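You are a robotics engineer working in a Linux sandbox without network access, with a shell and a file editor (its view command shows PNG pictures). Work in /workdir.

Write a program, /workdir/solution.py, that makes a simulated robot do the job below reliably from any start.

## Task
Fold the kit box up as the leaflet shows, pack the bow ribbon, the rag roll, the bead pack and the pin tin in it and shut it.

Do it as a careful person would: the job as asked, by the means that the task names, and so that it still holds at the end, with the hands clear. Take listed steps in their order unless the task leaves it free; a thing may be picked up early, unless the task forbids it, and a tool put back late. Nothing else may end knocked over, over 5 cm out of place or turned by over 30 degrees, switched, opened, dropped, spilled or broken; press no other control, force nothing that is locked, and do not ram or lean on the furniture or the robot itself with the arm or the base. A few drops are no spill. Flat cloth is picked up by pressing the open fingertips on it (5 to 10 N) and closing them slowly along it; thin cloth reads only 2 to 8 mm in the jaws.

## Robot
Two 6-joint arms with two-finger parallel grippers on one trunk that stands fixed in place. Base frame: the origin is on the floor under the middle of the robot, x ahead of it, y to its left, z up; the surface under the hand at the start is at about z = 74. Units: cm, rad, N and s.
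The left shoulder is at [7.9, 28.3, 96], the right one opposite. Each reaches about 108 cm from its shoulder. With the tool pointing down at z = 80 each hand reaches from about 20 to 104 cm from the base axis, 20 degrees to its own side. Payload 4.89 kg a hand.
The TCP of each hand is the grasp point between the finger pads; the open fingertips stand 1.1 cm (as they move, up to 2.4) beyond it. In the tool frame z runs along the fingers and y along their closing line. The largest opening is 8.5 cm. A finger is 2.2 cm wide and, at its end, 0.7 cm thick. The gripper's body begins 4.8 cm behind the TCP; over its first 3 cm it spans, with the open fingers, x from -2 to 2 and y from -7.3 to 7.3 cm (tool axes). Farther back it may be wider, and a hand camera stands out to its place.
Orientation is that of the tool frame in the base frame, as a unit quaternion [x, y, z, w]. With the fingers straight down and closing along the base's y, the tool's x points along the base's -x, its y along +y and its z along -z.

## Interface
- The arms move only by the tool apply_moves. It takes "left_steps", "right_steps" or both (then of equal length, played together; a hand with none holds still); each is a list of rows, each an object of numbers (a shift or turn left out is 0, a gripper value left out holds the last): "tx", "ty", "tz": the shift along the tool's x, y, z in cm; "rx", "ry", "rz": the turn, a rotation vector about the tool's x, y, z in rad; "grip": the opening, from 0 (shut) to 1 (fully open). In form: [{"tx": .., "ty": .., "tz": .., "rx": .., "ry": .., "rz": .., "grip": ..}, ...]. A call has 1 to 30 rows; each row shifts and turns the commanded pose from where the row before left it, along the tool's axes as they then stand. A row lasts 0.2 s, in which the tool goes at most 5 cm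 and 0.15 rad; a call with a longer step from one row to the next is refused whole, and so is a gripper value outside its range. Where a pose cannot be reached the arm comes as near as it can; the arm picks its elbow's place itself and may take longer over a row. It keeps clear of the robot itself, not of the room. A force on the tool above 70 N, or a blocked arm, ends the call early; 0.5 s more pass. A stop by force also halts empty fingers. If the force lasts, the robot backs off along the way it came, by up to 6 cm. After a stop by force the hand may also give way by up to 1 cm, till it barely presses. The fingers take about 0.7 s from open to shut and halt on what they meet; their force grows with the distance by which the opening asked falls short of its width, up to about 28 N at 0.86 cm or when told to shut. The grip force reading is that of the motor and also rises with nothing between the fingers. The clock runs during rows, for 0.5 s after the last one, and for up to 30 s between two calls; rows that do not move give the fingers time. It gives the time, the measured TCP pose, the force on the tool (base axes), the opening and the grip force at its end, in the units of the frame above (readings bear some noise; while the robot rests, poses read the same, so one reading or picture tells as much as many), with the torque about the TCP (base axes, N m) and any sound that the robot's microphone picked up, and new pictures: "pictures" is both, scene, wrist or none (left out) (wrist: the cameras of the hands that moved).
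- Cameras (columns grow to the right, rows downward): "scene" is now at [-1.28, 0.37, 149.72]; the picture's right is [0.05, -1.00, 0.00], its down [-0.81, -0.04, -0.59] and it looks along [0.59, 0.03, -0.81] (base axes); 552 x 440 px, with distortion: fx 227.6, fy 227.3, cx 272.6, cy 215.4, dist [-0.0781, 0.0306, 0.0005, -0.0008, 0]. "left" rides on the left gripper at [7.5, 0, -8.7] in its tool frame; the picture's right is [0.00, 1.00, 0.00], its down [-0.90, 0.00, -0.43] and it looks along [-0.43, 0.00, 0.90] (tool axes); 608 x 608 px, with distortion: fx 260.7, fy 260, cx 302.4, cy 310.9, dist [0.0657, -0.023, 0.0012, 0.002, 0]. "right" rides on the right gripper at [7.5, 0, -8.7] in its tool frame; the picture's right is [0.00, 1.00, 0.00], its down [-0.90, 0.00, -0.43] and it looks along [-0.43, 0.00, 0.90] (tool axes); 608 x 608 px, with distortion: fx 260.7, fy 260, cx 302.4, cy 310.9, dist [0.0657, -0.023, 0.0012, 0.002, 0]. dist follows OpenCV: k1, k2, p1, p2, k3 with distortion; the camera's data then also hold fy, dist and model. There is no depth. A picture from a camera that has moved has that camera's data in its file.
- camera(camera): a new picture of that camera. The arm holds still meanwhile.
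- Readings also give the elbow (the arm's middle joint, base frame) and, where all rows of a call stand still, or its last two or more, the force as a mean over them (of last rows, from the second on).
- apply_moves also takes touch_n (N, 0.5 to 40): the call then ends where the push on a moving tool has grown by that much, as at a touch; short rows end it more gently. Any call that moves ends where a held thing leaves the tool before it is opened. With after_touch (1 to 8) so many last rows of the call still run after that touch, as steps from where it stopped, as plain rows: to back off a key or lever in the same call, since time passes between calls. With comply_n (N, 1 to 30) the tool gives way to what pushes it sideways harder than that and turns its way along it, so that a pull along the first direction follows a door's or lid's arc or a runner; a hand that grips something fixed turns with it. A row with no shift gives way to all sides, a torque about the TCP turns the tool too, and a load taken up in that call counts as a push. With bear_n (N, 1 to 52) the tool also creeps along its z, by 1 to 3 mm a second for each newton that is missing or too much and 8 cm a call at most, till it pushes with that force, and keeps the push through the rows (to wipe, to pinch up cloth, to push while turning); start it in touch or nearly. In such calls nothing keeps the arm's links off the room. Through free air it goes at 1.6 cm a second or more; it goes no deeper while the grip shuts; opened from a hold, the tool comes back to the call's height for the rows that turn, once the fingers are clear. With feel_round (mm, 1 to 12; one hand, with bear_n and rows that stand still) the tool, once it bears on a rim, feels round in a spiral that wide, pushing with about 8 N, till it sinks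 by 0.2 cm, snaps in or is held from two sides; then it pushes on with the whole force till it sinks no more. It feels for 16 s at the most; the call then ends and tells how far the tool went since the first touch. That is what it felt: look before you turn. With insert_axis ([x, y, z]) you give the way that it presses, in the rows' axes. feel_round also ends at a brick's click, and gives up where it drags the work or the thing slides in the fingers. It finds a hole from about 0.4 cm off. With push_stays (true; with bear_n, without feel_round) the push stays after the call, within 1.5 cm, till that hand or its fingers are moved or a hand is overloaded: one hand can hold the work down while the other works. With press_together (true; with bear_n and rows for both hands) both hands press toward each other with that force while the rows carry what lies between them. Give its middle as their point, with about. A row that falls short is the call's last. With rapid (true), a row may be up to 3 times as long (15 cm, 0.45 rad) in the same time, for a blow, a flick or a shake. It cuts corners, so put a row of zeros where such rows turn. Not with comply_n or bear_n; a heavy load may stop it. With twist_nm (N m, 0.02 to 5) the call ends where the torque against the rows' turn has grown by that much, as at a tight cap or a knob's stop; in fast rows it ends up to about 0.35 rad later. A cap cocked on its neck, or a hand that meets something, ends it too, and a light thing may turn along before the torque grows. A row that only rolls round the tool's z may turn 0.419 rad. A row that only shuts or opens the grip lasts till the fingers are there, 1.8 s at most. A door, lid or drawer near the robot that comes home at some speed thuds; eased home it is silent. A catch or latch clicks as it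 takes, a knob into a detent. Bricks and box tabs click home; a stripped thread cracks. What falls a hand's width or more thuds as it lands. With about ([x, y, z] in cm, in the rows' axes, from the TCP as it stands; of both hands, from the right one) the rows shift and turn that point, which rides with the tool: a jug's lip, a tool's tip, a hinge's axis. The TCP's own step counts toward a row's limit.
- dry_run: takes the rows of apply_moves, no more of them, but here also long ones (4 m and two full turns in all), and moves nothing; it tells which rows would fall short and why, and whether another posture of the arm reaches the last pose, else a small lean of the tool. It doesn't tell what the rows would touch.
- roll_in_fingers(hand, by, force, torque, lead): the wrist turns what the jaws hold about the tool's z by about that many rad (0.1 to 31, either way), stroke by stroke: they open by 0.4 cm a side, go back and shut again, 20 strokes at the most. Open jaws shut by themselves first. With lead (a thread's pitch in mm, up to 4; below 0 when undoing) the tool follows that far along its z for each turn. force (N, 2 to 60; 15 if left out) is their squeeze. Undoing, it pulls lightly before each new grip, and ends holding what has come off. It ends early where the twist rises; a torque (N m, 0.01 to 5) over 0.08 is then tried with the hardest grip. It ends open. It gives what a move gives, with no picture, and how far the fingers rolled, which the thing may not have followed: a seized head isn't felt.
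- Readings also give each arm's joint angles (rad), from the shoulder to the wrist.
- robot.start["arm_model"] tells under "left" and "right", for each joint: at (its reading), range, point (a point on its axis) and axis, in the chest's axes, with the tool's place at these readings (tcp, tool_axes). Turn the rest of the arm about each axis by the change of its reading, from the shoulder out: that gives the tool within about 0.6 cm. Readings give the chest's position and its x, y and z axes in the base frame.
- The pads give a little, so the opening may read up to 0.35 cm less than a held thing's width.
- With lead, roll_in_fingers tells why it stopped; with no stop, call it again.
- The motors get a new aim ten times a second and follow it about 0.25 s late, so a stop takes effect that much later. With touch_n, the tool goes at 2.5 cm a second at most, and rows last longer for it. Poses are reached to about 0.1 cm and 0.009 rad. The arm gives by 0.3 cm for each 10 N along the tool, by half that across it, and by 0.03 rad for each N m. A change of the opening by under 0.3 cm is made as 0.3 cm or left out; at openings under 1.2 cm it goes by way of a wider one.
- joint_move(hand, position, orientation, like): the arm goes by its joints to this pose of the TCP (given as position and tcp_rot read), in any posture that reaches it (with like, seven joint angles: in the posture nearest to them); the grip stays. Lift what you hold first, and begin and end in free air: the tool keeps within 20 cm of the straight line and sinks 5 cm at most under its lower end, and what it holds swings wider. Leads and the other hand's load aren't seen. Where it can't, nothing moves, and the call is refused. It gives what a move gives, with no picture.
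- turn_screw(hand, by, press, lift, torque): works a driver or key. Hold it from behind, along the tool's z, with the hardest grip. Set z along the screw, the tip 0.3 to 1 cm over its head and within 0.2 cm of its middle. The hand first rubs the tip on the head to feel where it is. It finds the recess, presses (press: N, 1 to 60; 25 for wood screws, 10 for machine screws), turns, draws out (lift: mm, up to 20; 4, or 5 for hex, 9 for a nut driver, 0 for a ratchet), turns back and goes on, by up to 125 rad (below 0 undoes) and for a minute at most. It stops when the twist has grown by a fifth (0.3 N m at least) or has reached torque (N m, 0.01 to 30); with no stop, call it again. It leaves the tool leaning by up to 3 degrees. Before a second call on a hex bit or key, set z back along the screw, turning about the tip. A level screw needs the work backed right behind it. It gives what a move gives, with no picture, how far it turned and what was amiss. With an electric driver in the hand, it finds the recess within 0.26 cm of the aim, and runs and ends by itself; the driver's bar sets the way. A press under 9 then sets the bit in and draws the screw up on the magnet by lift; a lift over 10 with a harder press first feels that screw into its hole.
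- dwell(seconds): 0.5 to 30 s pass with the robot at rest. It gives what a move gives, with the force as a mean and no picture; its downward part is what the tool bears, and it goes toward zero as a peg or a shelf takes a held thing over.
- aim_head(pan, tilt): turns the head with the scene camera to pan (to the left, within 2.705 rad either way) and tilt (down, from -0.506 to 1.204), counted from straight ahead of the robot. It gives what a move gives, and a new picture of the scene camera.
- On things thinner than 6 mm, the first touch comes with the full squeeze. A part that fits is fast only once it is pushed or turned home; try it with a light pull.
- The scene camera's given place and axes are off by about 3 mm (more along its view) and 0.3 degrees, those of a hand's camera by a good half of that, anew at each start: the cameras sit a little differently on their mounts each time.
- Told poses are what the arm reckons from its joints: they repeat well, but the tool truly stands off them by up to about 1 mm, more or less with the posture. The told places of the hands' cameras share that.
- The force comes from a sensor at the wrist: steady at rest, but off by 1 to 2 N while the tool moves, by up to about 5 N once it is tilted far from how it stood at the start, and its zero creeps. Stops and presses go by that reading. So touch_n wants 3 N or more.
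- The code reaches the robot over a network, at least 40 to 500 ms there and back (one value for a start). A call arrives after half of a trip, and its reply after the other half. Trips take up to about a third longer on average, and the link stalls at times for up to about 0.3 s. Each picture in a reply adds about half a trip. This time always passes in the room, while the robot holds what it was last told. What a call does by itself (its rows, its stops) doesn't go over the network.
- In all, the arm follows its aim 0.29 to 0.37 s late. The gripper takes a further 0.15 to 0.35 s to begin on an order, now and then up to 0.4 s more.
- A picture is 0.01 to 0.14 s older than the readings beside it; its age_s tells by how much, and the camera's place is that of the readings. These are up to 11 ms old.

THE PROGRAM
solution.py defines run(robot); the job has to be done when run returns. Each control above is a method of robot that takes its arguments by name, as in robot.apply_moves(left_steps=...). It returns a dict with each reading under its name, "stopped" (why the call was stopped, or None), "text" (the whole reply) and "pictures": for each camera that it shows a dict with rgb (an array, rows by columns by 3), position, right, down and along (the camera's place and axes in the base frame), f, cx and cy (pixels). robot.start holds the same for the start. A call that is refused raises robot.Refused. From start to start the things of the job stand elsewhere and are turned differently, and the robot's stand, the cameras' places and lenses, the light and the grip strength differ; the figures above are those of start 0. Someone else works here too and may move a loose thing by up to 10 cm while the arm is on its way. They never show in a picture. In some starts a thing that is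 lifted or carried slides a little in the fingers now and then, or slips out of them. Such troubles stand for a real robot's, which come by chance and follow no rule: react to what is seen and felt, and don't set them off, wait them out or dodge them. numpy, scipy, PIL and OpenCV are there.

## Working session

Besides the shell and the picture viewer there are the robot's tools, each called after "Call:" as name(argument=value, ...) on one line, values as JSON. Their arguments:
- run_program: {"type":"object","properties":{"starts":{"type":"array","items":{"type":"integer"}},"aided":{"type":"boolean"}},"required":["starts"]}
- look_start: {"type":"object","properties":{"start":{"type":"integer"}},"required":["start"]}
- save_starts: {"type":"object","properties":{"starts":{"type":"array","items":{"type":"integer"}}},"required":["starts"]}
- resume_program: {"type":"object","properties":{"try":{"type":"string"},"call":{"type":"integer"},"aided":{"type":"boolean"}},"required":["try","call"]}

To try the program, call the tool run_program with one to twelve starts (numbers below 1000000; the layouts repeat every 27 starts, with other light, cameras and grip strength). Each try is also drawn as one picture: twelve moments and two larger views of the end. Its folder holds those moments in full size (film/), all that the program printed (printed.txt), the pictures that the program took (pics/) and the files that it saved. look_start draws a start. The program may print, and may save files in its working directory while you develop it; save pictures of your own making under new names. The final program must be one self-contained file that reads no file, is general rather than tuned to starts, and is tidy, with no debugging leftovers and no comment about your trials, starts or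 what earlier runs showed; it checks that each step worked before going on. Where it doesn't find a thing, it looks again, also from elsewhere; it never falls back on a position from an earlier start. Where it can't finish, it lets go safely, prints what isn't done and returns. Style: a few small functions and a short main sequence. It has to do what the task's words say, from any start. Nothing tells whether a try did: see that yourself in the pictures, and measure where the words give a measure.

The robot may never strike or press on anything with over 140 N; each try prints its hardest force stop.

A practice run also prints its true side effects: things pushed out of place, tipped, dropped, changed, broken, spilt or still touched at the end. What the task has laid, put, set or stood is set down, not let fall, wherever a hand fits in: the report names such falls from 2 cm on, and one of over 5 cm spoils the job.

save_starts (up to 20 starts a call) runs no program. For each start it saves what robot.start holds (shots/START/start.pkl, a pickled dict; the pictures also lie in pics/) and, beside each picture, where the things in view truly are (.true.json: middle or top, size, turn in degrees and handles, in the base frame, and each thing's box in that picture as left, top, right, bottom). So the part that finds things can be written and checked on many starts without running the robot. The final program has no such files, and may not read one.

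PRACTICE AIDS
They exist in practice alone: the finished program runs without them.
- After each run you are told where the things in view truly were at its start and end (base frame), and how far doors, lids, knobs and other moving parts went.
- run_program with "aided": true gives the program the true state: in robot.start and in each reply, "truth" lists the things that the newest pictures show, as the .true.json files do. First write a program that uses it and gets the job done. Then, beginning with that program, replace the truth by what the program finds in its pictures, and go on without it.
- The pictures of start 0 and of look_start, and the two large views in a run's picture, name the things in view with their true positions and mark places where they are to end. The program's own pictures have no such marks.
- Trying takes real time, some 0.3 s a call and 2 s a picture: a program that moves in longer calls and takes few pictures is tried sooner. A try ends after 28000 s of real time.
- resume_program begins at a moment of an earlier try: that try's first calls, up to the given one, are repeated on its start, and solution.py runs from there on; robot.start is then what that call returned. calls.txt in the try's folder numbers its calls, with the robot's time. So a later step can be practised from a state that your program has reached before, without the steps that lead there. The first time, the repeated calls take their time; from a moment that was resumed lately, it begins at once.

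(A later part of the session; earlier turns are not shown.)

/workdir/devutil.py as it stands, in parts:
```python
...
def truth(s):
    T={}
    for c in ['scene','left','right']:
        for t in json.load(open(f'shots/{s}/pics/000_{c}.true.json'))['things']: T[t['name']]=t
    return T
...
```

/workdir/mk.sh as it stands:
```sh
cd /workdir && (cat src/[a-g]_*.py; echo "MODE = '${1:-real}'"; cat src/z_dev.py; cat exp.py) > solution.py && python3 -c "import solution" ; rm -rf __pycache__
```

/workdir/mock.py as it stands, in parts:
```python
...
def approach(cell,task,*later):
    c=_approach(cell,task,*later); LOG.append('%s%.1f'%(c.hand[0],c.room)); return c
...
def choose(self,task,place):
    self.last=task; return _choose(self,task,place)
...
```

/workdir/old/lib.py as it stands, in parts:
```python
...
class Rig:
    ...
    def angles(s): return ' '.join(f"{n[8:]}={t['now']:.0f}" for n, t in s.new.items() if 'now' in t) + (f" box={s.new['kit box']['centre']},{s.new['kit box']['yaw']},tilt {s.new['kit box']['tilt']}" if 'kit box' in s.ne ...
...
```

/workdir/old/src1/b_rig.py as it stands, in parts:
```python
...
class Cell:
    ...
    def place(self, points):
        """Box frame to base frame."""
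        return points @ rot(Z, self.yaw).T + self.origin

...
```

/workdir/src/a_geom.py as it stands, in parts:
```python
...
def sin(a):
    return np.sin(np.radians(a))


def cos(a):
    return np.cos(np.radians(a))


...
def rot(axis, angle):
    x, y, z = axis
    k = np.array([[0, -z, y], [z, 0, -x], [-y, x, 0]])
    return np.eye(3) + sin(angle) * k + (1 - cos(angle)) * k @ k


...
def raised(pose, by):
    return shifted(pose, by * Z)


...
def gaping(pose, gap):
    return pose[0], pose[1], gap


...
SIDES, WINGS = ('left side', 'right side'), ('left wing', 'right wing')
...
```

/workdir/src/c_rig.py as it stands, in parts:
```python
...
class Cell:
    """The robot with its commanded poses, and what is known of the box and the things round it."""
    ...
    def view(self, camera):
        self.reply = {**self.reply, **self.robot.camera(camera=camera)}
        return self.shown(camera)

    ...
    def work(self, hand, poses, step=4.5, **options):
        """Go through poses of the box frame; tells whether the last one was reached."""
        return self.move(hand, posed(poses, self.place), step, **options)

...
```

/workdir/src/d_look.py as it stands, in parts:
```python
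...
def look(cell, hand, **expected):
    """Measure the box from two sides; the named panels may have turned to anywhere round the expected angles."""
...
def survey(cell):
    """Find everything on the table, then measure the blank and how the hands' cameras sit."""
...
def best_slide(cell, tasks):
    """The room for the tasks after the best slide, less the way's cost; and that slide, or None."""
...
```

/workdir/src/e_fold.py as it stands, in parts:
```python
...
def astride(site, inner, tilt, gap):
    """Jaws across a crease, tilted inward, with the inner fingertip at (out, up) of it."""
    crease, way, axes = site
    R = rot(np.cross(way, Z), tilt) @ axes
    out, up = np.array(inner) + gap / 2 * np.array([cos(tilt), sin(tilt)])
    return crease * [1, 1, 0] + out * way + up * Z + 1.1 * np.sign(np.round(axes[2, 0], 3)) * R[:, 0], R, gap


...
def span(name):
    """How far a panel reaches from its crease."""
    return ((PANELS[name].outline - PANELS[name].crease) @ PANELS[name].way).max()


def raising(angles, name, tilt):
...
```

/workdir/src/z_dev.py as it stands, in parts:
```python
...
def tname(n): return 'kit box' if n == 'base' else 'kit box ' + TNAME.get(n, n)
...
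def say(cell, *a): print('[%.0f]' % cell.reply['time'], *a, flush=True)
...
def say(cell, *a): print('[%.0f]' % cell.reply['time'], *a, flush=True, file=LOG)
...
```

Call:
run_program(starts=[46,34,49], aided=true)

```text
start 46: the program ran to its end; ended at 106 s after 54 calls; force stops 0; side effects: none; picture: runs/085_start46/film.png
truly, at the start (base frame, cm): kit box middle [82.1, -25.6, 74.1], turned -148.0 degrees; bow ribbon middle [71.1, 25.4, 76.1], turned 168.0 degrees; kit box inside top [82.2, -25.8, 74.3], turned -148.0 degrees; rag roll middle [69.3, 17.1, 76.2], turned 168.0 degrees; bead pack middle [67.6, 9.1, 76.1], turned 168.0 degrees; pin tin middle [65.8, 1.0, 76.0], turned 168.0 degrees; kit box right front ear middle [65.0, -22.5, 74.1], turned to -0.0 degrees (shut 90.0, open 0.0); kit box right side middle [71.2, -32.5, 74.1], turned to -0.0 degrees (shut 90.0, open 0.0); kit box wall top middle [74.2, -13.1, 74.1], turned to -0.0 degrees (shut 90.0, open 0.0); kit box inner wall middle [72.6, -10.6, 74.1], turned to -0.0 degrees (shut 90.0, open 0.0); kit box front wall middle [75.8, -15.6, 74.1], turned to -0.0 degrees (shut 90.0, open 0.0); goods board middle [68.4, 13.2, 74.4], turned 168.0 degrees; kit box right back ear middle [77.5, -42.4, 74.1], turned to 0.0 degrees (shut 90.0, open 0.0); kit box left front ear middle [86.7, -8.9, 74.1], turned to -0.0 degrees (shut 90.0, open 0.0); kit box back wall middle [88.4, -35.6, 74.1], turned to -0.0 degrees (shut 90.0, open 0.0); kit box left side middle [92.9, -18.8, 74.1], turned to 0.0 degrees (shut 90.0, open 0.0)
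truly, at the end (base frame, cm): kit box middle [83.0, -25.0, 74.1], turned -148.0 degrees; bow ribbon middle [71.1, 25.4, 76.1], turned 168.0 degrees; kit box inside top [83.1, -25.1, 74.3], turned -148.0 degrees; rag roll middle [69.3, 17.1, 76.2], turned 168.0 degrees; bead pack middle [67.6, 9.1, 76.1], turned 168.0 degrees; pin tin middle [65.8, 1.0, 76.0], turned 168.0 degrees; kit box back wall middle [89.2, -35.0, 74.1], turned to 0.0 degrees (shut 90.0, open 0.0); kit box right side middle [72.1, -31.7, 74.2], turned to 0.1 degrees (shut 90.0, open 0.0); kit box right back ear middle [78.3, -41.7, 74.2], turned to 0.1 degrees (shut 90.0, open 0.0); kit box left side middle [93.9, -18.2, 74.2], turned to 0.3 degrees (shut 90.0, open 0.0); kit box front wall middle [76.8, -14.9, 74.2], turned to 0.0 degrees (shut 90.0, open 0.0); kit box left back ear middle [100.1, -28.2, 74.2], turned to 0.0 degrees (shut 90.0, open 0.0); kit box lid middle [95.2, -44.7, 74.1], turned to -0.0 degrees (shut 90.0, open 0.0); kit box wall top middle [75.2, -12.4, 74.2], turned to -0.0 degrees (shut 90.0, open 0.0); kit box right front ear middle [65.9, -21.7, 74.2], turned to -0.0 degrees (shut 90.0, open 0.0); kit box right lid wing middle [85.3, -51.2, 74.1], turned to -0.0 degrees (shut 90.0, open 0.0)
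truly, parts that move: kit box right front ear turns from 90 (shut) to 0 (open) degrees: -0 at the start, -0 to -0 on the way, -0 at the end; kit box right side turns from 90 (shut) to 0 (open) degrees: -0 at the start, -0 to 0.1 on the way, 0.1 at the end; kit box wall top turns from 90 (shut) to 0 (open) degrees: -0 at the start, -0 to -0 on the way, -0 at the end; kit box inner wall turns from 90 (shut) to 0 (open) degrees: -0 at the start, -0 to -0 on the way, -0 at the end; kit box front wall turns from 90 (shut) to 0 (open) degrees: -0 at the start, -0 to -0 on the way, 0 at the end; kit box right back ear turns from 90 (shut) to 0 (open) degrees: 0 at the start, 0 to 0.1 on the way, 0.1 at the end; kit box left front ear turns from 90 (shut) to 0 (open) degrees: -0 at the start, -0 to 0.1 on the way, 0.1 at the end; kit box back wall turns from 90 (shut) to 0 (open) degrees: -0 at the start, -0 to 0.1 on the way, 0 at the end
done

start 34: the program ran to its end; ended at 113 s after 56 calls; force stops 0; side effects: none; picture: runs/085_start34/film.png
truly, at the start (base frame, cm): kit box middle [34.6, -58.5, 74.1], turned -174.0 degrees; bow ribbon middle [28.7, -23.3, 76.1], turned -95.0 degrees; kit box inside top [34.6, -58.6, 74.3], turned -174.0 degrees; rag roll middle [37.1, -24.0, 76.2], turned -95.0 degrees; bead pack middle [45.3, -24.7, 76.1], turned -95.0 degrees; pin tin middle [53.6, -25.4, 76.0], turned -95.0 degrees; kit box left side middle [47.4, -57.2, 74.1], turned to 0.0 degrees (shut 90.0, open 0.0); kit box front wall middle [33.5, -46.7, 74.1], turned to -0.0 degrees (shut 90.0, open 0.0); kit box left front ear middle [46.2, -45.5, 74.1], turned to -0.0 degrees (shut 90.0, open 0.0); kit box wall top middle [33.2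, -43.7, 74.1], turned to -0.0 degrees (shut 90.0, open 0.0); kit box back wall middle [35.8, -70.2, 74.1], turned to -0.0 degrees (shut 90.0, open 0.0); goods board middle [41.1, -24.4, 74.4], turned -95.0 degrees; kit box left back ear middle [48.5, -68.9, 74.1], turned to 0.0 degrees (shut 90.0, open 0.0); kit box inner wall middle [32.9, -40.8, 74.1], turned to -0.0 degrees (shut 90.0, open 0.0); kit box right side middle [21.9, -59.7, 74.1], turned to 0.0 degrees (shut 90.0, open 0.0); kit box right front ear middle [20.8, -48.0, 74.1], turned to -0.0 degrees (shut 90.0, open 0.0)
truly, at the end (base frame, cm): kit box middle [35.7, -58.5, 74.2], turned -175.0 degrees; bow ribbon middle [28.7, -23.3, 76.1], turned -95.0 degrees; kit box inside top [35.7, -58.6, 74.3], turned -175.0 degrees; rag roll middle [37.1, -24.0, 76.2], turned -95.0 degrees; bead pack middle [45.3, -24.7, 76.1], turned -95.0 degrees; pin tin middle [53.6, -25.4, 76.0], turned -95.0 degrees; kit box back wall middle [36.6, -70.3, 74.2], turned to -0.0 degrees (shut 90.0, open 0.0); kit box right side middle [22.9, -59.5, 74.2], turned to 0.0 degrees (shut 90.0, open 0.0); kit box right back ear middle [23.9, -71.2, 74.2], turned to 0.3 degrees (shut 90.0, open 0.0); kit box left side middle [48.4, -57.4, 74.2], turned to 0.2 degrees (shut 90.0, open 0.0); kit box front wall middle [34.7, -46.7, 74.2], turned to 0.0 degrees (shut 90.0, open 0.0); kit box left back ear middle [49.4, -69.2, 74.2], turned to 0.1 degrees (shut 90.0, open 0.0); kit box lid middle [37.5, -81.5, 74.1], turned to 0.0 degrees (shut 90.0, open 0.0); kit box wall top middle [34.5, -43.7, 74.2], turned to -0.0 degrees (shut 90.0, open 0.0); kit box right front ear middle [22.0, -47.8, 74.2], turned to 0.0 degrees (shut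 90.0, open 0.0); kit box right lid wing middle [25.8, -82.8, 74.1], turned to 0.0 degrees (shut 90.0, open 0.0)
truly, parts that move: kit box left side turns from 90 (shut) to 0 (open) degrees: 0 at the start, 0 to 12.1 on the way, 0.2 at the end; kit box front wall turns from 90 (shut) to 0 (open) degrees: -0 at the start, -0 to -0 on the way, 0 at the end; kit box left front ear turns from 90 (shut) to 0 (open) degrees: -0 at the start, -0 to 0.1 on the way, 0.1 at the end; kit box wall top turns from 90 (shut) to 0 (open) degrees: -0 at the start, -0 to -0 on the way, -0 at the end; kit box back wall turns from 90 (shut) to 0 (open) degrees: -0 at the start, -0 to 0.1 on the way, -0 at the end; kit box left back ear turns from 90 (shut) to 0 (open) degrees: 0 at the start, 0 to 0.1 on the way, 0.1 at the end; kit box inner wall turns from 90 (shut) to 0 (open) degrees: -0 at the start, -0 to -0 on the way, -0 at the end; kit box right side turns from 90 (shut) to 0 (open) degrees: 0 at the start, 0 to 0 on the way, 0 at the end
done

start 49: the program ran to its end; ended at 151 s after 68 calls; force stops 0; side effects: none; picture: runs/085_start49/film.png
truly, at the start (base frame, cm): kit box middle [76.8, -3.7, 74.1], turned -175.0 degrees; bow ribbon middle [51.2, 10.3, 76.1], turned -32.0 degrees; kit box inside top [76.8, -3.8, 74.3], turned -175.0 degrees; rag roll middle [55.7, 17.5, 76.2], turned -32.0 degrees; bead pack middle [60.1, 24.4, 76.1], turned -32.0 degrees; pin tin middle [64.6, 31.4, 76.0], turned -32.0 degrees; kit box right side middle [64.0, -4.7, 74.1], turned to 0.0 degrees (shut 90.0, open 0.0); kit box right back ear middle [65.0, -16.5, 74.1], turned to 0.0 degrees (shut 90.0, open 0.0); kit box right front ear middle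 [63.1, 7.0, 74.1], turned to 0.0 degrees (shut 90.0, open 0.0); kit box right lid wing middle [67.0, -28.0, 74.1], turned to 0.0 degrees (shut 90.0, open 0.0); goods board middle [57.9, 20.9, 74.4], turned -32.0 degrees; kit box back wall middle [77.8, -15.5, 74.1], turned to -0.0 degrees (shut 90.0, open 0.0); kit box front wall middle [75.8, 8.1, 74.1], turned to -0.0 degrees (shut 90.0, open 0.0); kit box wall top middle [75.6, 11.1, 74.1], turned to -0.0 degrees (shut 90.0, open 0.0); kit box lid middle [78.7, -26.7, 74.1], turned to 0.0 degrees (shut 90.0, open 0.0); kit box inner wall middle [75.3, 14.0, 74.1], turned to 0.0 degrees (shut 90.0, open 0.0)
truly, at the end (base frame, cm): kit box middle [74.1, -3.6, 74.1], turned -174.0 degrees; bow ribbon middle [51.2, 10.3, 76.1], turned -32.0 degrees; kit box inside top [74.1, -3.8, 74.3], turned -174.0 degrees; rag roll middle [55.7, 17.5, 76.2], turned -32.0 degrees; bead pack middle [60.1, 24.4, 76.1], turned -32.0 degrees; pin tin middle [64.6, 31.4, 76.0], turned -32.0 degrees; kit box front wall middle [72.9, 8.2, 74.2], turned to 0.0 degrees (shut 90.0, open 0.0); kit box wall top middle [72.5, 11.1, 74.2], turned to -0.0 degrees (shut 90.0, open 0.0); kit box inner wall middle [72.2, 14.1, 74.2], turned to -0.0 degrees (shut 90.0, open 0.0); kit box right front ear middle [60.1, 6.7, 74.2], turned to 0.0 degrees (shut 90.0, open 0.0); kit box right side middle [61.4, -5.0, 74.2], turned to 0.2 degrees (shut 90.0, open 0.0); kit box left front ear middle [85.6, 9.4, 74.2], turned to 0.2 degrees (shut 90.0, open 0.0); kit box left side middle [86.9, -2.2, 74.2], turned to 0.1 degrees (shut 90.0, open 0.0); kit box back wall middle [75.4, -15.4, 74.1], turned to 0.0 degrees (shut 90.0, open 0.0); kit box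 right back ear middle [62.6, -16.6, 74.2], turned to 0.1 degrees (shut 90.0, open 0.0); goods board middle [57.9, 20.9, 74.4], turned -32.0 degrees
truly, parts that move: kit box right side turns from 90 (shut) to 0 (open) degrees: 0 at the start, 0 to 9.9 on the way, 0.2 at the end; kit box right back ear turns from 90 (shut) to 0 (open) degrees: 0 at the start, 0 to 0.1 on the way, 0.1 at the end; kit box right front ear turns from 90 (shut) to 0 (open) degrees: 0 at the start, 0 to 0.1 on the way, 0 at the end; kit box right lid wing turns from 90 (shut) to 0 (open) degrees: 0 at the start, 0 to 0 on the way, -0 at the end; kit box back wall turns from 90 (shut) to 0 (open) degrees: -0 at the start, -0 to 0.1 on the way, 0 at the end; kit box front wall turns from 90 (shut) to 0 (open) degrees: -0 at the start, -0 to 0.3 on the way, 0 at the end; kit box wall top turns from 90 (shut) to 0 (open) degrees: -0 at the start, -0 to -0 on the way, -0 at the end; kit box lid turns from 90 (shut) to 0 (open) degrees: 0 at the start, 0 to 0 on the way, -0 at the end
done
```

```bash
cd /workdir; for s in 46 34 49; do echo "== $s"; cat runs/085_start$s/log.txt | cut -c1-200; done
```

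```text
== 46
[60]         moved 1.1 -0.0 -0.9 s 0.76 
[70] fold_up right room 1.2 cost 0.0
[72] site [-10.2   0.    0.1] [-1. -0. -0.] [ 0. -1.  0. -1.  0.  0.  0.  0. -1.] tip [ 92.1 -19.3  75.4]
[73] down 0 [-0.4 -0.3  0.3] tq [ 3.5 -5.7  1. ] gap 8.53 ff 0 off mm [0.6 0.8 0.2]
[74] down 1 [-0.1 -0.1  0.1] tq [ 1.7 -1.1  1. ] gap 8.53 ff 0 off mm [ 0.5  0.9 -0.1]
[75] down 2 [0.6 0.3 3.2] tq [-9.7  1.4 -1. ] gap 8.55 ff 1 off mm [-0.   0.7  1.9]
[76] down 3 [-0.1  1.1  8.3] tq [-8.1  0.3  2. ] gap 8.55 ff 1 off mm [-0.   0.7  4.8]
[76] down 4 [ 0.4  0.6 13.4] tq [-12.2 -10.    2. ] gap 8.55 ff 2 off mm [-0.3  0.8  7.6]
[77] down 5 [ 1.4  0.4 16.9] tq [-13.1  -9.5  -1. ] gap 8.55 ff 2 off mm [-0.4  0.7  9.6]
[78] down 6 [ 2.3 -0.1 18.5] tq [-10.6 -16.9   3. ] gap 8.55 ff 1 off mm [-0.4  0.7 11.5]
[80] shut 0 [-2.8  0.1 17.6] tq [-8.6 -9.9 -2. ] gap 7.56 ff 12 off mm [-1.6  1.  11.6]
[80]      {'fr': 0, 'to': 0, 'in': 0, 'ba': 0, 'li': 0, 'ls': 0, 'lw': 0, 'lfe': 0, 'lbe': 0, 'rs': 0}
[82] tilt 0 [-6.6  0.8 15.7] tq [ -0.3 -58.8   1. ] gap 7.60 ff 12 off mm [-1.2  0.9 11. ]
[82]      {'fr': 0, 'to': 0, 'in': 0, 'ba': 0, 'li': 0, 'ls': 0, 'lw': 0, 'lfe': 0, 'lbe': 0, 'rs': 0}
[83] tilt 2 [-2.5  0.9 16.6] tq [ -0.2 -71.9  -1. ] gap 7.56 ff 11 off mm [-1.1  0.7 10.6]
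[84] tilt 4 [-2.4  1.8 15.3] tq [  1.7 -70.7  -3. ] gap 7.56 ff 11 off mm [-0.5  0.9 10.6]
[84]      {'fr': 0, 'to': 0, 'in': 0, 'ba': 0, 'li': 0, 'ls': 6, 'lw': 0, 'lfe': 0, 'lbe': 0, 'rs': 0}
[86] tilt 6 [-1.9  1.9 14.3] tq [ -2.8 -70.3   1. ] gap 7.52 ff 11 off mm [-0.4  0.8 10.5]
[87] tilt 8 [-1.   1.7 15.5] tq [ -6.7 -78.4   1. ] gap 7.48 ff 13 off mm [-0.2  0.7 10.5]
[87]      {'fr': 0, 'to': 0, 'in': 0, 'ba': 0, 'li': 0, 'ls': 11, 'lw': 0, 'lfe': 0, 'lbe': 0, 'rs': 0}
[88] tilt 10 [-2.1  1.1 14.5] tq [ -6.4 -79.8   2. ] gap 7.43 ff 12 off mm [ 0.1  0.7 10.1]
[91] tilt 12 [2.4 0.1 5. ] tq [ -6.  -15.1   0. ] gap 7.28 ff 2 off mm [1.5 0.8 1.4]
[92] tilt 14 [-0.4  1.1  2.3] tq [-9. -5.  2.] gap 7.24 ff 0 off mm [0.9 0.2 0.3]
[94] tilt 16 [-0.5  0.9  2.5] tq [-3.6 -0.1  4. ] gap 7.20 ff 0 off mm [ 0.7 -0.1  0.2]
[95] tilt 18 [-0.7 -0.9  1.8] tq [-9.1 -1.4 -1. ] gap 7.20 ff 0 off mm [0.8 0.2 0.1]
[96] tilt 20 [-0.6 -0.1  1.8] tq [-7.5  1.2 -2. ] gap 7.04 ff 0 off mm [0.8 0.3 1. ]
[96]      {'fr': 0, 'to': 0, 'in': 0, 'ba': 0, 'li': 0, 'ls': 0, 'lw': 0, 'lfe': 0, 'lbe': 0, 'rs': 0}
[106]        ls=0 moved -1.1 -0.0 -0.4 s 0.75 
== 34
[62]         moved 0.3 -0.6 -0.5 s 0.78 
[70] fold_up right room 1.9 cost 1.6
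[71] site [-10.2   0.    0.1] [-1. -0. -0.] [ 0.  -1.   0.  -0.9  0.  -0.4  0.4  0.  -0.9] tip [ 46.4 -56.3  75.8]
[72] down 0 [-0.  -0.1 -0.1] tq [ 3.8 -2.4  1. ] gap 8.53 ff 0 off mm [ 0.3  0.1 -0.1]
[73] down 1 [ 0.1 -0.1 -0.7] tq [-1.2 -1.9  3. ] gap 8.53 ff 0 off mm [0.3 0.2 0.1]
[74] down 2 [ 0.1 -0.2  1.2] tq [-2.   0.2  4. ] gap 8.53 ff 0 off mm [0.2 0.4 0.4]
[75] down 3 [ 0.8 -1.5  7.9] tq [-2.9  1.3  3. ] gap 8.55 ff 0 off mm [0.2 0.4 3.3]
[76] down 4 [ 1.7 -3.4 17. ] tq [0.1 1.  5. ] gap 8.55 ff 0 off mm [0.1 0.4 6.1]
[77] down 5 [ 2.5 -4.8 23.5] tq [ 5.  -0.5  7. ] gap 8.55 ff 0 off mm [0.  0.4 8. ]
[78] down 6 [ 3.2 -5.6 30.1] tq [ 6.  -0.6  7. ] gap 8.55 ff 1 off mm [-0.1  0.3  9.9]
[80] shut 0 [-2.  -4.5 24.2] tq [ 0.8 -2.1  3. ] gap 7.92 ff 12 off mm [-1.7  1.   9.9]
[80]      {'fr': 0, 'to': 0, 'in': 0, 'ba': 0, 'ls': 0, 'lw': 0, 'lfe': 0, 'lbe': 0, 'rs': 0}
[82] tilt 0 [-1.  -3.5 21.6] tq [  6.4 -48.8  -2. ] gap 7.85 ff 10 off mm [-0.8  1.2  9.5]
[82]      {'fr': 0, 'to': 0, 'in': 0, 'ba': 0, 'li': 0, 'ls': 0, 'lw': 0, 'lfe': 0, 'lbe': 0, 'rs': 0}
[84] tilt 2 [-2.5 -3.4 20.8] tq [ 14.5 -89.8   1. ] gap 7.92 ff 14 off mm [0.2 1.  8.4]
[85] tilt 4 [-1.5 -3.1 18.7] tq [  1.3 -90.5   2. ] gap 7.92 ff 13 off mm [0.5 0.9 8.4]
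[85]      {'fr': 0, 'to': 0, 'in': 0, 'ba': 0, 'li': 0, 'ls': 4, 'lw': 0, 'lfe': 0, 'lbe': 0, 'rs': 0}
[87] tilt 6 [ 0.8 -4.2 19.2] tq [  3.2 -91.7 -22. ] gap 7.88 ff 12 off mm [0.8 1.1 8.1]
[89] tilt 8 [-0.2 -4.9 20.4] tq [ 18.3 -92.2  -6. ] gap 7.88 ff 14 off mm [1.  1.2 8.1]
[89]      {'fr': 0, 'to': 0, 'in': 0, 'ba': 0, 'li': 0, 'ls': 10, 'lw': 0, 'lfe': 0, 'lbe': 0, 'rs': 0}
[91] tilt 10 [ 0.6 -2.9 21. ] tq [  12.2 -113.7    0. ] gap 7.72 ff 14 off mm [1.  1.2 8.1]
[95] tilt 12 [ 1.6 -1.5  5.4] tq [ 14.5 -26.5   1. ] gap 7.53 ff 2 off mm [1.4 0.7 2. ]
[96] tilt 14 [ 1.8 -1.5  4.1] tq [  7.2 -18.8  -4. ] gap 7.53 ff 2 off mm [1.2 0.6 1.7]
[98] tilt 16 [ 1.2 -0.3  3.1] tq [ 12.5 -16.3  -2. ] gap 7.33 ff 2 off mm [1.1 0.8 1.5]
[99] tilt 18 [-0.1 -1.4  3.2] tq [ 16.6 -15.7   0. ] gap 7.28 ff 1 off mm [0.9 0.8 1.3]
[100] tilt 20 [ 0.3 -1.7  2.7] tq [11.8 -3.1 -8. ] gap 7.25 ff 0 off mm [0.8 0.7 1.1]
[100]      {'fr': 0, 'to': 0, 'in': 0, 'ba': 0, 'ls': 0, 'lw': 0, 'lfe': 0, 'lbe': 0, 'rs': 0, 'rfe': 0}
[113]        ls=1 moved -0.9 0.1 -0.9 s 0.81 
== 49
[61]         moved 0.1 -0.5 -1.2 s 0.74 
[61] slide [2. 0. 0.]
[94]         moved 0.2 -0.2 1.1 s 0.78 
[94]    short by [ 0.2 -0.2] -1
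[113] fold_up left room 0.1 cost 1.9
[114] site [10.2 -3.   0.1] [1. 0. 0.] [ 0.   1.   0.   0.9  0.   0.4  0.4  0.  -0.9] tip [62.6 -2.8 75.8]
[115] down 0 [1.7 0.8 0.7] tq [-15.   20.6  10. ] gap 8.51 ff 0 off mm [-3.3  0.6  1.4]
[116] down 1 [1.4 0.4 0.6] tq [-8.3 16.9  7. ] gap 8.51 ff 0 off mm [-3.2  0.6  1.5]
[117] down 2 [1.4 0.4 0.6] tq [-9.2 18.   8. ] gap 8.51 ff 0 off mm [-3.2  0.3  1.4]
[118] down 3 [1.6 0.6 5.4] tq [-16.1 -10.4   5. ] gap 8.51 ff 0 off mm [-3.3  0.3  3.6]
[119] down 4 [ 3.2 -0.1 11.2] tq [-17.9 -17.3   7. ] gap 8.58 ff 0 off mm [-3.3  0.3  6.4]
[120] down 5 [ 3.9 -0.2 15.6] tq [-23.9 -27.7   6. ] gap 8.58 ff 0 off mm [-3.3  0.3  8.4]
[121] down 6 [ 4.9 -0.5 19.9] tq [-27.4 -32.4   7. ] gap 8.58 ff 0 off mm [-3.3  0.3 10.3]
[124] shut 0 [10.1  0.5 18.7] tq [-16.   -9.4   7. ] gap 7.55 ff 14 off mm [-1.8  0.8 10.3]
[124]      {'fr': 0, 'to': 0, 'in': 0, 'ba': 0, 'ls': 0, 'rs': 0, 'rw': 0, 'rfe': 0, 'rbe': 0}
[125] tilt 0 [ 8.9  1.2 14.7] tq [-12.3  37.4  15. ] gap 7.55 ff 13 off mm [-2.1  0.8  9.7]
[125]      {'fr': 0, 'to': 0, 'in': 0, 'ba': 0, 'ls': 0, 'rs': 0, 'rw': 0, 'rfe': 0, 'rbe': 0}
[127] tilt 2 [ 6.3  1.5 13.8] tq [-9.7 72.4  9. ] gap 7.49 ff 9 off mm [-3.3  1.   9.1]
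[128] tilt 4 [ 6.4  2.3 14.8] tq [-7.2 77.1 11. ] gap 7.52 ff 10 off mm [-4.   0.9  8.8]
[128]      {'fr': 0, 'to': 0, 'in': 0, 'ba': 0, 'ls': 0, 'lfe': 0, 'rs': 4, 'rfe': 0, 'rbe': 0}
[130] tilt 6 [ 5.   1.5 13.4] tq [-5.7 82.   9. ] gap 7.49 ff 10 off mm [-4.1  1.1  8.5]
[131] tilt 8 [ 4.9 -1.  14.3] tq [-10.5  83.5   6. ] gap 7.39 ff 10 off mm [-4.3  1.1  8.7]
[131]      {'fr': 0, 'to': 0, 'in': 0, 'ba': 0, 'ls': 0, 'lfe': 0, 'rs': 10, 'rfe': 0, 'rbe': 0}
[134] tilt 10 [-4.   2.3 17.3] tq [-1.4 94.6  1. ] gap 7.30 ff 7 off mm [-4.7  0.8  8.6]
[135] tilt 12 [-4.4  3.3 16.9] tq [-3.  98.8 -2. ] gap 7.33 ff 6 off mm [-5.1  0.9  8.2]
[136] tilt 14 [-3.6  1.6 13.2] tq [ 0.1 79.4  5. ] gap 7.30 ff 5 off mm [-5.   0.5  6.9]
[138] tilt 16 [-0.5  0.9  6.1] tq [-6.5 44.9  9. ] gap 7.30 ff 2 off mm [-2.5  0.1  2.8]
[139] tilt 18 [0.4 0.1 5.1] tq [-0.5 44.3 13. ] gap 7.20 ff 2 off mm [-2.1 -0.1  1.6]
[141] tilt 20 [ 1.3 -0.4  3.8] tq [ 1.5 34.  12. ] gap 7.07 ff 1 off mm [-1.6 -0.1  1.4]
[141]      {'fr': 0, 'to': 0, 'in': 0, 'ba': 0, 'ls': 0, 'lfe': 0, 'rs': 0, 'rfe': 0, 'rbe': 0}
[151]        rs=0 moved 0.4 -0.1 0.0 s 0.76 
```

```bash
cd /workdir && ls runs/085_start46/pics/*.png | tail -9; python3 - <<'EOF'
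import glob,cv2,numpy as np
fs=sorted(glob.glob('runs/085_start46/pics/*.png'))[-7:-2]
ims=[cv2.resize(cv2.imread(f)[290:470,130:480],None,fx=1.8,fy=1.8,interpolation=cv2.INTER_CUBIC) for f in fs]
ims.append(0*ims[0])
cv2.imwrite('m1.png',np.vstack([np.hstack(ims[i:i+2]) for i in (0,2,4)]))
EOF
```

```text
runs/085_start46/pics/028_right.png
runs/085_start46/pics/032_right.png
runs/085_start46/pics/043_right.png
runs/085_start46/pics/046_right.png
runs/085_start46/pics/049_right.png
runs/085_start46/pics/053_right.png
runs/085_start46/pics/062_right.png
runs/085_start46/pics/066_right.png
runs/085_start46/pics/069_right.png
```

View /workdir/m1.png

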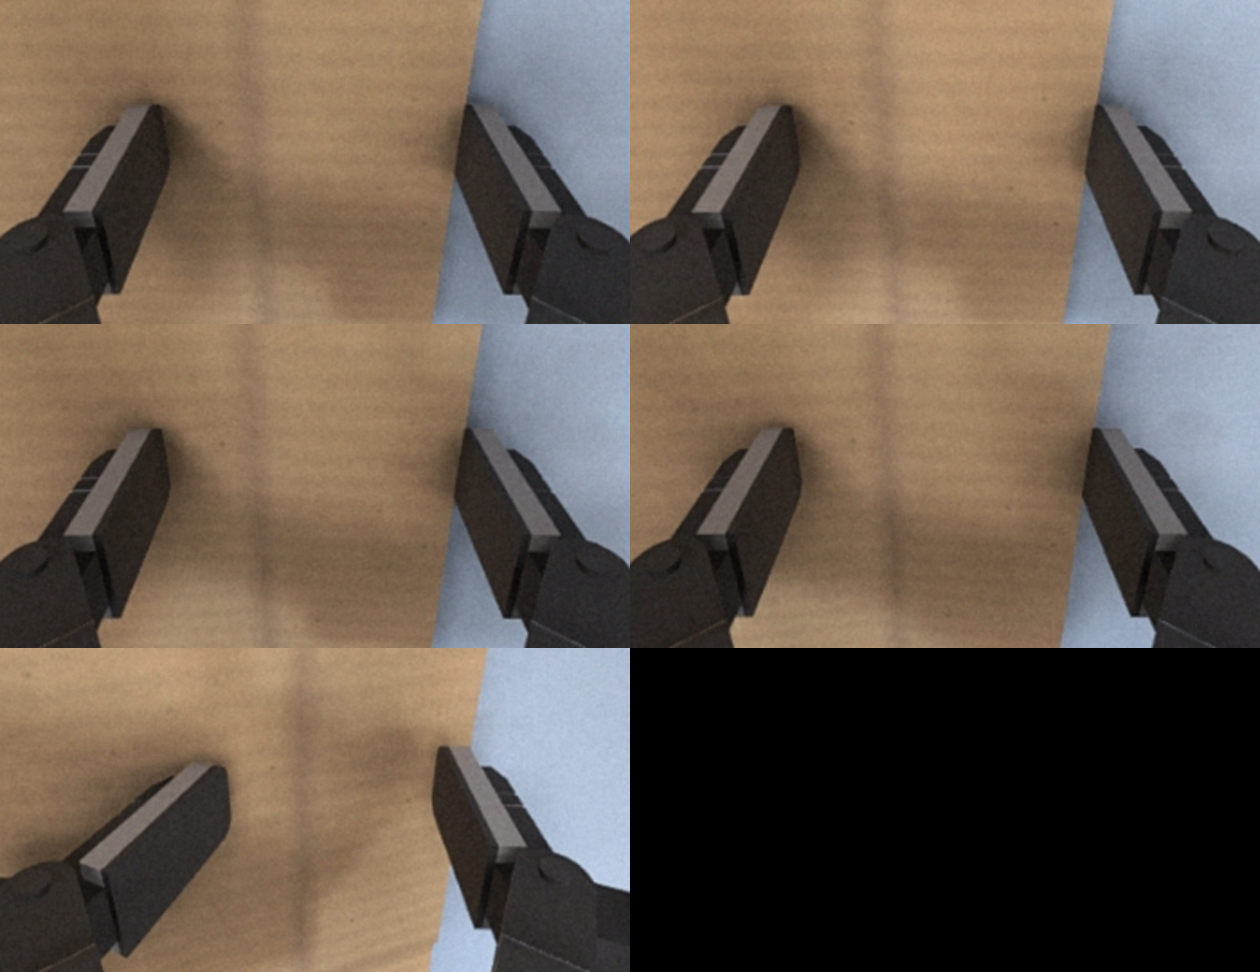

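```bash
cd /workdir && cat > exp.py <<'EOF'
def stroke2(site, length, start, push, more, outward):
    inset, height = 7.9 - length * cos(start), max(length * sin(start), 0.2)
    poses = [astride(site, (-inset, 0.3), -2, 8.5)]
    for tilt in np.r_[[-2] * 5, np.arange(-2, 20, 1.0)]:
        tip = np.array([-inset, 0.3 + 0.7 * sin(max(tilt, 0))])
        foot = tip + height * np.array([-sin(tilt), cos(tilt)]) - [0, 0.15]
        along = foot @ [cos(tilt), sin(tilt)]
        gap = np.sqrt(along ** 2 + length ** 2 - foot @ foot) - along
        squeeze = 0.6 + more * np.interp(tilt, [-2, 2, 20], [0, 0.6, 1])
        poses.append(astride(site, tip + [squeeze / 2 + outward * push * sin(tilt), -push], tilt, gap - squeeze))
    return poses
VAR = [(24, 0.8, 0.5)]
def lift_edge(cell, hand, site, length, start):
    force, more, outward = VAR[0]
    first = stroke2(site, length, start, 1, more, outward)[0]
    cell.work(hand, [raised(first, z) for z in (3, 1.2, 0.5, 0.2, -0.1, -0.4, -0.7, -0.9)], step=2)
    f = cell.force(hand)[2]; push = 0.9 * np.clip(force / max(f, 1), 0.8, 1.8)
    first, *poses = stroke2(site, length, start, push, more, outward)
    cell.work(hand, [raised(first, -push)] + poses)
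    v = cell.view(hand); t = v.truth.get(tname(NAME[0]))
    say(cell, '   ', NAME[0], 'start %.0f f %.0f push %.2f' % (start, f, push), 'end', cell.force(hand) @ rot(Z, cell.place[1]), 'gap %.2f/%.2f ff %.0f' % (cell.reply[hand + '_finger_gap'], poses[-1][2], cell.reply[hand + '_finger_force']), 'TOP', t and t['now'], 'lean %.0f' % np.degrees(np.arcsin(site[2][2, 0])))
    cell.work(hand, [gaping(raised(poses[-1], push), 8.5)] * 4 + [raised(first, 7)])
NAME = ['left side']
def run(robot):
    cell = Cell(robot); survey(cell)
    names = sorted(SIDES, key=lambda side: -best_slide(cell, [raising(cell.angles, side, 149)])[0]) + ['left wing', 'right wing', 'flap']
    for name in names:
        NAME[0] = name; length = span(name)
        try:
            for k in range(4):
                if length * sin(cell.angles[name]) > 1.7: break
                task = raising(cell.angles, name, 110)
                if name not in SIDES and cell.choose(task, cell.place).room < 0.3: break
                choice = approach(cell, task); start = max(cell.angles[name], 0)
                lift_edge(cell, choice.hand, choice.job.data, length, start)
                look(cell, choice.hand, **{name: start + 9})
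        except Failed as e: say(cell, e)
EOF
sh mk.sh real
```

```text
(no output)
```

Call:
run_program(starts=[46,34,49,48], aided=true)

```text
start 46: the program ran to its end; ended at 371 s after 148 calls; force stops 2, the hardest at 70 N; side effects: none; picture: runs/086_start46/film.png
truly, at the start (base frame, cm): kit box middle [82.1, -25.6, 74.1], turned -148.0 degrees; bow ribbon middle [71.1, 25.4, 76.1], turned 168.0 degrees; kit box inside top [82.2, -25.8, 74.3], turned -148.0 degrees; rag roll middle [69.3, 17.1, 76.2], turned 168.0 degrees; bead pack middle [67.6, 9.1, 76.1], turned 168.0 degrees; pin tin middle [65.8, 1.0, 76.0], turned 168.0 degrees; kit box right front ear middle [65.0, -22.5, 74.1], turned to -0.0 degrees (shut 90.0, open 0.0); kit box right side middle [71.2, -32.5, 74.1], turned to -0.0 degrees (shut 90.0, open 0.0); kit box wall top middle [74.2, -13.1, 74.1], turned to -0.0 degrees (shut 90.0, open 0.0); kit box inner wall middle [72.6, -10.6, 74.1], turned to -0.0 degrees (shut 90.0, open 0.0); kit box front wall middle [75.8, -15.6, 74.1], turned to -0.0 degrees (shut 90.0, open 0.0); goods board middle [68.4, 13.2, 74.4], turned 168.0 degrees; kit box right back ear middle [77.5, -42.4, 74.1], turned to 0.0 degrees (shut 90.0, open 0.0); kit box left front ear middle [86.7, -8.9, 74.1], turned to -0.0 degrees (shut 90.0, open 0.0); kit box back wall middle [88.4, -35.6, 74.1], turned to -0.0 degrees (shut 90.0, open 0.0); kit box left side middle [92.9, -18.8, 74.1], turned to 0.0 degrees (shut 90.0, open 0.0)
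truly, at the end (base frame, cm): kit box middle [84.7, -20.9, 74.2], turned -148.0 degrees; bow ribbon middle [71.1, 25.4, 76.1], turned 168.0 degrees; kit box inside top [84.7, -21.0, 74.3], turned -148.0 degrees; rag roll middle [69.3, 17.1, 76.2], turned 168.0 degrees; bead pack middle [67.6, 9.1, 76.1], turned 168.0 degrees; pin tin middle [65.8, 1.0, 76.0], turned 168.0 degrees; kit box lid middle [96.8, -40.6, 74.1], turned to 0.0 degrees (shut 90.0, open 0.0); kit box right lid wing middle [86.9, -47.0, 74.2], turned to 0.2 degrees (shut 90.0, open 0.0); kit box lid flap middle [102.4, -49.6, 75.0], turned to 22.4 degrees (shut 90.0, open 0.0); kit box right back ear middle [80.0, -37.6, 74.7], turned to 0.3 degrees (shut 90.0, open 0.0); kit box back wall middle [90.9, -30.9, 74.2], turned to -0.0 degrees (shut 90.0, open 0.0); kit box left lid wing middle [107.0, -34.7, 74.2], turned to 0.3 degrees (shut 90.0, open 0.0); kit box left back ear middle [101.6, -24.2, 75.0], turned to -0.0 degrees (shut 90.0, open 0.0); kit box right side middle [73.8, -27.6, 74.7], turned to 12.5 degrees (shut 90.0, open 0.0); kit box left side middle [95.4, -14.2, 75.0], turned to 19.3 degrees (shut 90.0, open 0.0); kit box right front ear middle [67.6, -17.5, 74.7], turned to 0.2 degrees (shut 90.0, open 0.0)
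truly, parts that move: kit box right front ear turns from 90 (shut) to 0 (open) degrees: -0 at the start, -0 to 0.3 on the way, 0.2 at the end; kit box right side turns from 90 (shut) to 0 (open) degrees: -0 at the start, -0 to 32.2 on the way, 12.5 at the end; kit box wall top turns from 90 (shut) to 0 (open) degrees: -0 at the start, -0.2 to -0 on the way, -0.2 at the end; kit box inner wall turns from 90 (shut) to 0 (open) degrees: -0 at the start, -0.1 to -0 on the way, -0.1 at the end; kit box front wall turns from 90 (shut) to 0 (open) degrees: -0 at the start, -0 to 0.4 on the way, 0.1 at the end; kit box right back ear turns from 90 (shut) to 0 (open) degrees: 0 at the start, 0 to 0.4 on the way, 0.3 at the end; kit box left front ear turns from 90 (shut) to 0 (open) degrees: -0 at the start, -0.1 to 0.2 on the way, -0.1 at the end; kit box back wall turns from 90 (shut) to 0 (open) degrees: -0 at the start, -0 to 0.1 on the way, -0 at the end

start 34: the program ran to its end; ended at 459 s after 174 calls; force stops 0; side effects: none; picture: runs/086_start34/film.png
truly, at the start (base frame, cm): kit box middle [34.6, -58.5, 74.1], turned -174.0 degrees; bow ribbon middle [28.7, -23.3, 76.1], turned -95.0 degrees; kit box inside top [34.6, -58.6, 74.3], turned -174.0 degrees; rag roll middle [37.1, -24.0, 76.2], turned -95.0 degrees; bead pack middle [45.3, -24.7, 76.1], turned -95.0 degrees; pin tin middle [53.6, -25.4, 76.0], turned -95.0 degrees; kit box left side middle [47.4, -57.2, 74.1], turned to 0.0 degrees (shut 90.0, open 0.0); kit box front wall middle [33.5, -46.7, 74.1], turned to -0.0 degrees (shut 90.0, open 0.0); kit box left front ear middle [46.2, -45.5, 74.1], turned to -0.0 degrees (shut 90.0, open 0.0); kit box wall top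 middle [33.2, -43.7, 74.1], turned to -0.0 degrees (shut 90.0, open 0.0); kit box back wall middle [35.8, -70.2, 74.1], turned to -0.0 degrees (shut 90.0, open 0.0); goods board middle [41.1, -24.4, 74.4], turned -95.0 degrees; kit box left back ear middle [48.5, -68.9, 74.1], turned to 0.0 degrees (shut 90.0, open 0.0); kit box inner wall middle [32.9, -40.8, 74.1], turned to -0.0 degrees (shut 90.0, open 0.0); kit box right side middle [21.9, -59.7, 74.1], turned to 0.0 degrees (shut 90.0, open 0.0); kit box right front ear middle [20.8, -48.0, 74.1], turned to -0.0 degrees (shut 90.0, open 0.0)
truly, at the end (base frame, cm): kit box middle [42.0, -57.5, 74.2], turned -176.0 degrees; bow ribbon middle [28.7, -23.3, 76.1], turned -95.0 degrees; kit box inside top [42.0, -57.7, 74.3], turned -176.0 degrees; rag roll middle [37.1, -24.0, 76.2], turned -95.0 degrees; bead pack middle [45.3, -24.7, 76.1], turned -95.0 degrees; pin tin middle [53.6, -25.4, 76.0], turned -95.0 degrees; kit box right lid wing middle [32.0, -81.8, 75.1], turned to 25.8 degrees (shut 90.0, open 0.0); kit box lid middle [43.6, -80.6, 74.1], turned to 0.0 degrees (shut 90.0, open 0.0); kit box lid flap middle [44.3, -91.2, 75.1], turned to 26.5 degrees (shut 90.0, open 0.0); kit box right back ear middle [30.2, -70.1, 75.1], turned to 0.3 degrees (shut 90.0, open 0.0); kit box back wall middle [42.8, -69.3, 74.2], turned to -0.0 degrees (shut 90.0, open 0.0); kit box left lid wing middle [55.3, -80.2, 74.2], turned to 0.7 degrees (shut 90.0, open 0.0); kit box left back ear middle [55.4, -68.4, 75.0], turned to 0.0 degrees (shut 90.0, open 0.0); kit box right side middle [29.3, -58.4, 75.0], turned to 19.6 degrees (shut 90.0, open 0.0); kit box left side middle [54.6, -56.7, 75.0], turned to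 19.4 degrees (shut 90.0, open 0.0); box leaflet middle [72.2, -65.1, 87.3], turned -104.0 degrees
truly, parts that move: kit box left side turns from 90 (shut) to 0 (open) degrees: 0 at the start, 0 to 44.7 on the way, 19.4 at the end; kit box front wall turns from 90 (shut) to 0 (open) degrees: -0 at the start, -0 to 0.4 on the way, 0.2 at the end; kit box left front ear turns from 90 (shut) to 0 (open) degrees: -0 at the start, -0 to -0 on the way, -0 at the end; kit box wall top turns from 90 (shut) to 0 (open) degrees: -0 at the start, -0.1 to -0 on the way, -0.1 at the end; kit box back wall turns from 90 (shut) to 0 (open) degrees: -0 at the start, -0.1 to 0.1 on the way, -0 at the end; kit box left back ear turns from 90 (shut) to 0 (open) degrees: 0 at the start, 0 to 0 on the way, 0 at the end; kit box inner wall turns from 90 (shut) to 0 (open) degrees: -0 at the start, -0 to -0 on the way, -0 at the end; kit box right side turns from 90 (shut) to 0 (open) degrees: 0 at the start, 0 to 44.9 on the way, 19.6 at the end

start 49: the program ran to its end; ended at 397 s after 132 calls; force stops 0; side effects: none; picture: runs/086_start49/film.png
truly, at the start (base frame, cm): kit box middle [76.8, -3.7, 74.1], turned -175.0 degrees; bow ribbon middle [51.2, 10.3, 76.1], turned -32.0 degrees; kit box inside top [76.8, -3.8, 74.3], turned -175.0 degrees; rag roll middle [55.7, 17.5, 76.2], turned -32.0 degrees; bead pack middle [60.1, 24.4, 76.1], turned -32.0 degrees; pin tin middle [64.6, 31.4, 76.0], turned -32.0 degrees; kit box right side middle [64.0, -4.7, 74.1], turned to 0.0 degrees (shut 90.0, open 0.0); kit box right back ear middle [65.0, -16.5, 74.1], turned to 0.0 degrees (shut 90.0, open 0.0); kit box right front ear middle [63.1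, 7.0, 74.1], turned to 0.0 degrees (shut 90.0, open 0.0); kit box right lid wing middle [67.0, -28.0, 74.1], turned to 0.0 degrees (shut 90.0, open 0.0); goods board middle [57.9, 20.9, 74.4], turned -32.0 degrees; kit box back wall middle [77.8, -15.5, 74.1], turned to -0.0 degrees (shut 90.0, open 0.0); kit box front wall middle [75.8, 8.1, 74.1], turned to -0.0 degrees (shut 90.0, open 0.0); kit box wall top middle [75.6, 11.1, 74.1], turned to -0.0 degrees (shut 90.0, open 0.0); kit box lid middle [78.7, -26.7, 74.1], turned to 0.0 degrees (shut 90.0, open 0.0); kit box inner wall middle [75.3, 14.0, 74.1], turned to 0.0 degrees (shut 90.0, open 0.0)
truly, at the end (base frame, cm): kit box middle [73.9, -3.8, 74.1], turned -174.0 degrees; bow ribbon middle [51.2, 10.3, 76.1], turned -32.0 degrees; kit box inside top [73.9, -3.9, 74.3], turned -174.0 degrees; rag roll middle [55.7, 17.5, 76.2], turned -32.0 degrees; bead pack middle [60.1, 24.4, 76.1], turned -32.0 degrees; pin tin middle [64.6, 31.4, 76.0], turned -32.0 degrees; kit box back wall middle [75.2, -15.5, 74.2], turned to 0.0 degrees (shut 90.0, open 0.0); kit box left back ear middle [87.7, -14.1, 75.0], turned to 0.3 degrees (shut 90.0, open 0.0); kit box left side middle [86.5, -2.4, 75.0], turned to 18.2 degrees (shut 90.0, open 0.0); kit box right back ear middle [62.6, -16.8, 75.0], turned to 0.3 degrees (shut 90.0, open 0.0); kit box right side middle [61.3, -5.1, 75.0], turned to 18.2 degrees (shut 90.0, open 0.0); kit box lid middle [76.4, -26.8, 74.2], turned to -0.0 degrees (shut 90.0, open 0.0); kit box front wall middle [72.7, 8.0, 74.2], turned to 0.2 degrees (shut 90.0, open 0.0); kit box left front ear middle [85.3, 9.2, 75.0], turned to 0.5 degrees (shut 90.0, open 0.0); kit box left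 lid wing middle [88.1, -25.9, 74.2], turned to 0.2 degrees (shut 90.0, open 0.0); kit box wall top middle [72.3, 11.0, 74.2], turned to -0.1 degrees (shut 90.0, open 0.0)
truly, parts that move: kit box right side turns from 90 (shut) to 0 (open) degrees: 0 at the start, 0 to 40.2 on the way, 18.2 at the end; kit box right back ear turns from 90 (shut) to 0 (open) degrees: 0 at the start, 0 to 0.4 on the way, 0.3 at the end; kit box right front ear turns from 90 (shut) to 0 (open) degrees: 0 at the start, 0 to 0.3 on the way, 0.1 at the end; kit box right lid wing turns from 90 (shut) to 0 (open) degrees: 0 at the start, 0 to 0 on the way, 0 at the end; kit box back wall turns from 90 (shut) to 0 (open) degrees: -0 at the start, -0 to 0.1 on the way, 0 at the end; kit box front wall turns from 90 (shut) to 0 (open) degrees: -0 at the start, -0 to 0.4 on the way, 0.2 at the end; kit box wall top turns from 90 (shut) to 0 (open) degrees: -0 at the start, -0.1 to -0 on the way, -0.1 at the end; kit box lid turns from 90 (shut) to 0 (open) degrees: 0 at the start, -0.1 to 0 on the way, -0 at the end

start 48: the program ran to its end; ended at 500 s after 194 calls; force stops 0; side effects: none; picture: runs/086_start48/film.png
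truly, at the start (base frame, cm): kit box middle [45.4, -60.4, 74.1], turned -157.0 degrees; bow ribbon middle [34.6, -24.9, 76.1], turned -74.0 degrees; kit box inside top [45.5, -60.6, 74.3], turned -157.0 degrees; rag roll middle [42.8, -22.5, 76.2], turned -74.0 degrees; bead pack middle [50.7, -20.2, 76.1], turned -74.0 degrees; pin tin middle [58.6, -17.9, 76.0], turned -74.0 degrees; goods board middle [46.6, -21.4, 74.4], turned -74.0 degrees; kit box back wall middle [50.1, -71.3, 74.1], turned to -0.0 degrees (shut 90.0, open 0.0); kit box right side middle [33.6, -65.5, 74.1], turned to 0.0 degrees (shut 90.0, open 0.0); kit box right back ear middle [38.3, -76.3, 74.1], turned to 0.0 degrees (shut 90.0, open 0.0); kit box front wall middle [40.7, -49.6, 74.1], turned to -0.0 degrees (shut 90.0, open 0.0); kit box left side middle [57.2, -55.4, 74.1], turned to 0.0 degrees (shut 90.0, open 0.0); kit box right front ear middle [29.0, -54.7, 74.1], turned to -0.0 degrees (shut 90.0, open 0.0); kit box left back ear middle [61.8, -66.2, 74.1], turned to 0.0 degrees (shut 90.0, open 0.0); kit box wall top middle [39.5, -46.8, 74.1], turned to -0.0 degrees (shut 90.0, open 0.0); kit box lid middle [54.5, -81.7, 74.1], turned to 0.0 degrees (shut 90.0, open 0.0)
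truly, at the end (base frame, cm): kit box middle [44.7, -58.7, 74.2], turned -156.0 degrees; bow ribbon middle [34.6, -24.9, 76.1], turned -74.0 degrees; kit box inside top [44.7, -58.9, 74.3], turned -156.0 degrees; rag roll middle [42.8, -22.5, 76.2], turned -74.0 degrees; bead pack middle [50.7, -20.2, 76.1], turned -74.0 degrees; pin tin middle [58.6, -17.9, 76.0], turned -74.0 degrees; kit box lid middle [54.1, -79.8, 74.1], turned to 0.0 degrees (shut 90.0, open 0.0); kit box right lid wing middle [43.7, -84.8, 75.1], turned to 27.2 degrees (shut 90.0, open 0.0); kit box back wall middle [49.5, -69.5, 74.2], turned to -0.0 degrees (shut 90.0, open 0.0); kit box right back ear middle [37.9, -74.6, 74.9], turned to -0.0 degrees (shut 90.0, open 0.0); kit box lid flap middle [58.4, -89.5, 75.1], turned to 26.1 degrees (shut 90.0, open 0.0); kit box left lid wing middle [64.8, -75.4, 75.0], turned to 24.9 degrees (shut 90.0, open 0.0); kit box left back ear middle [61.0, -64.3, 75.1], turned to 0.2 degrees (shut 90.0, open 0.0); kit box right side middle [33.1, -63.9, 74.9], turned to 16.9 degrees (shut 90.0, open 0.0); kit box left side middle [56.2, -53.5, 75.1], turned to 20.4 degrees (shut 90.0, open 0.0); kit box front wall middle [39.9, -47.9, 74.2], turned to 0.0 degrees (shut 90.0, open 0.0)
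truly, parts that move: kit box back wall turns from 90 (shut) to 0 (open) degrees: -0 at the start, -0.1 to 0.1 on the way, -0 at the end; kit box right side turns from 90 (shut) to 0 (open) degrees: 0 at the start, 0 to 38.6 on the way, 16.9 at the end; kit box right back ear turns from 90 (shut) to 0 (open) degrees: 0 at the start, 0 to 0 on the way, -0 at the end; kit box front wall turns from 90 (shut) to 0 (open) degrees: -0 at the start, -0 to 0.3 on the way, 0 at the end; kit box left side turns from 90 (shut) to 0 (open) degrees: 0 at the start, 0 to 44.4 on the way, 20.4 at the end; kit box right front ear turns from 90 (shut) to 0 (open) degrees: -0 at the start, -0 to -0 on the way, -0 at the end; kit box left back ear turns from 90 (shut) to 0 (open) degrees: 0 at the start, 0 to 0.3 on the way, 0.2 at the end; kit box wall top turns from 90 (shut) to 0 (open) degrees: -0 at the start, -0 to -0 on the way, -0 at the end
```

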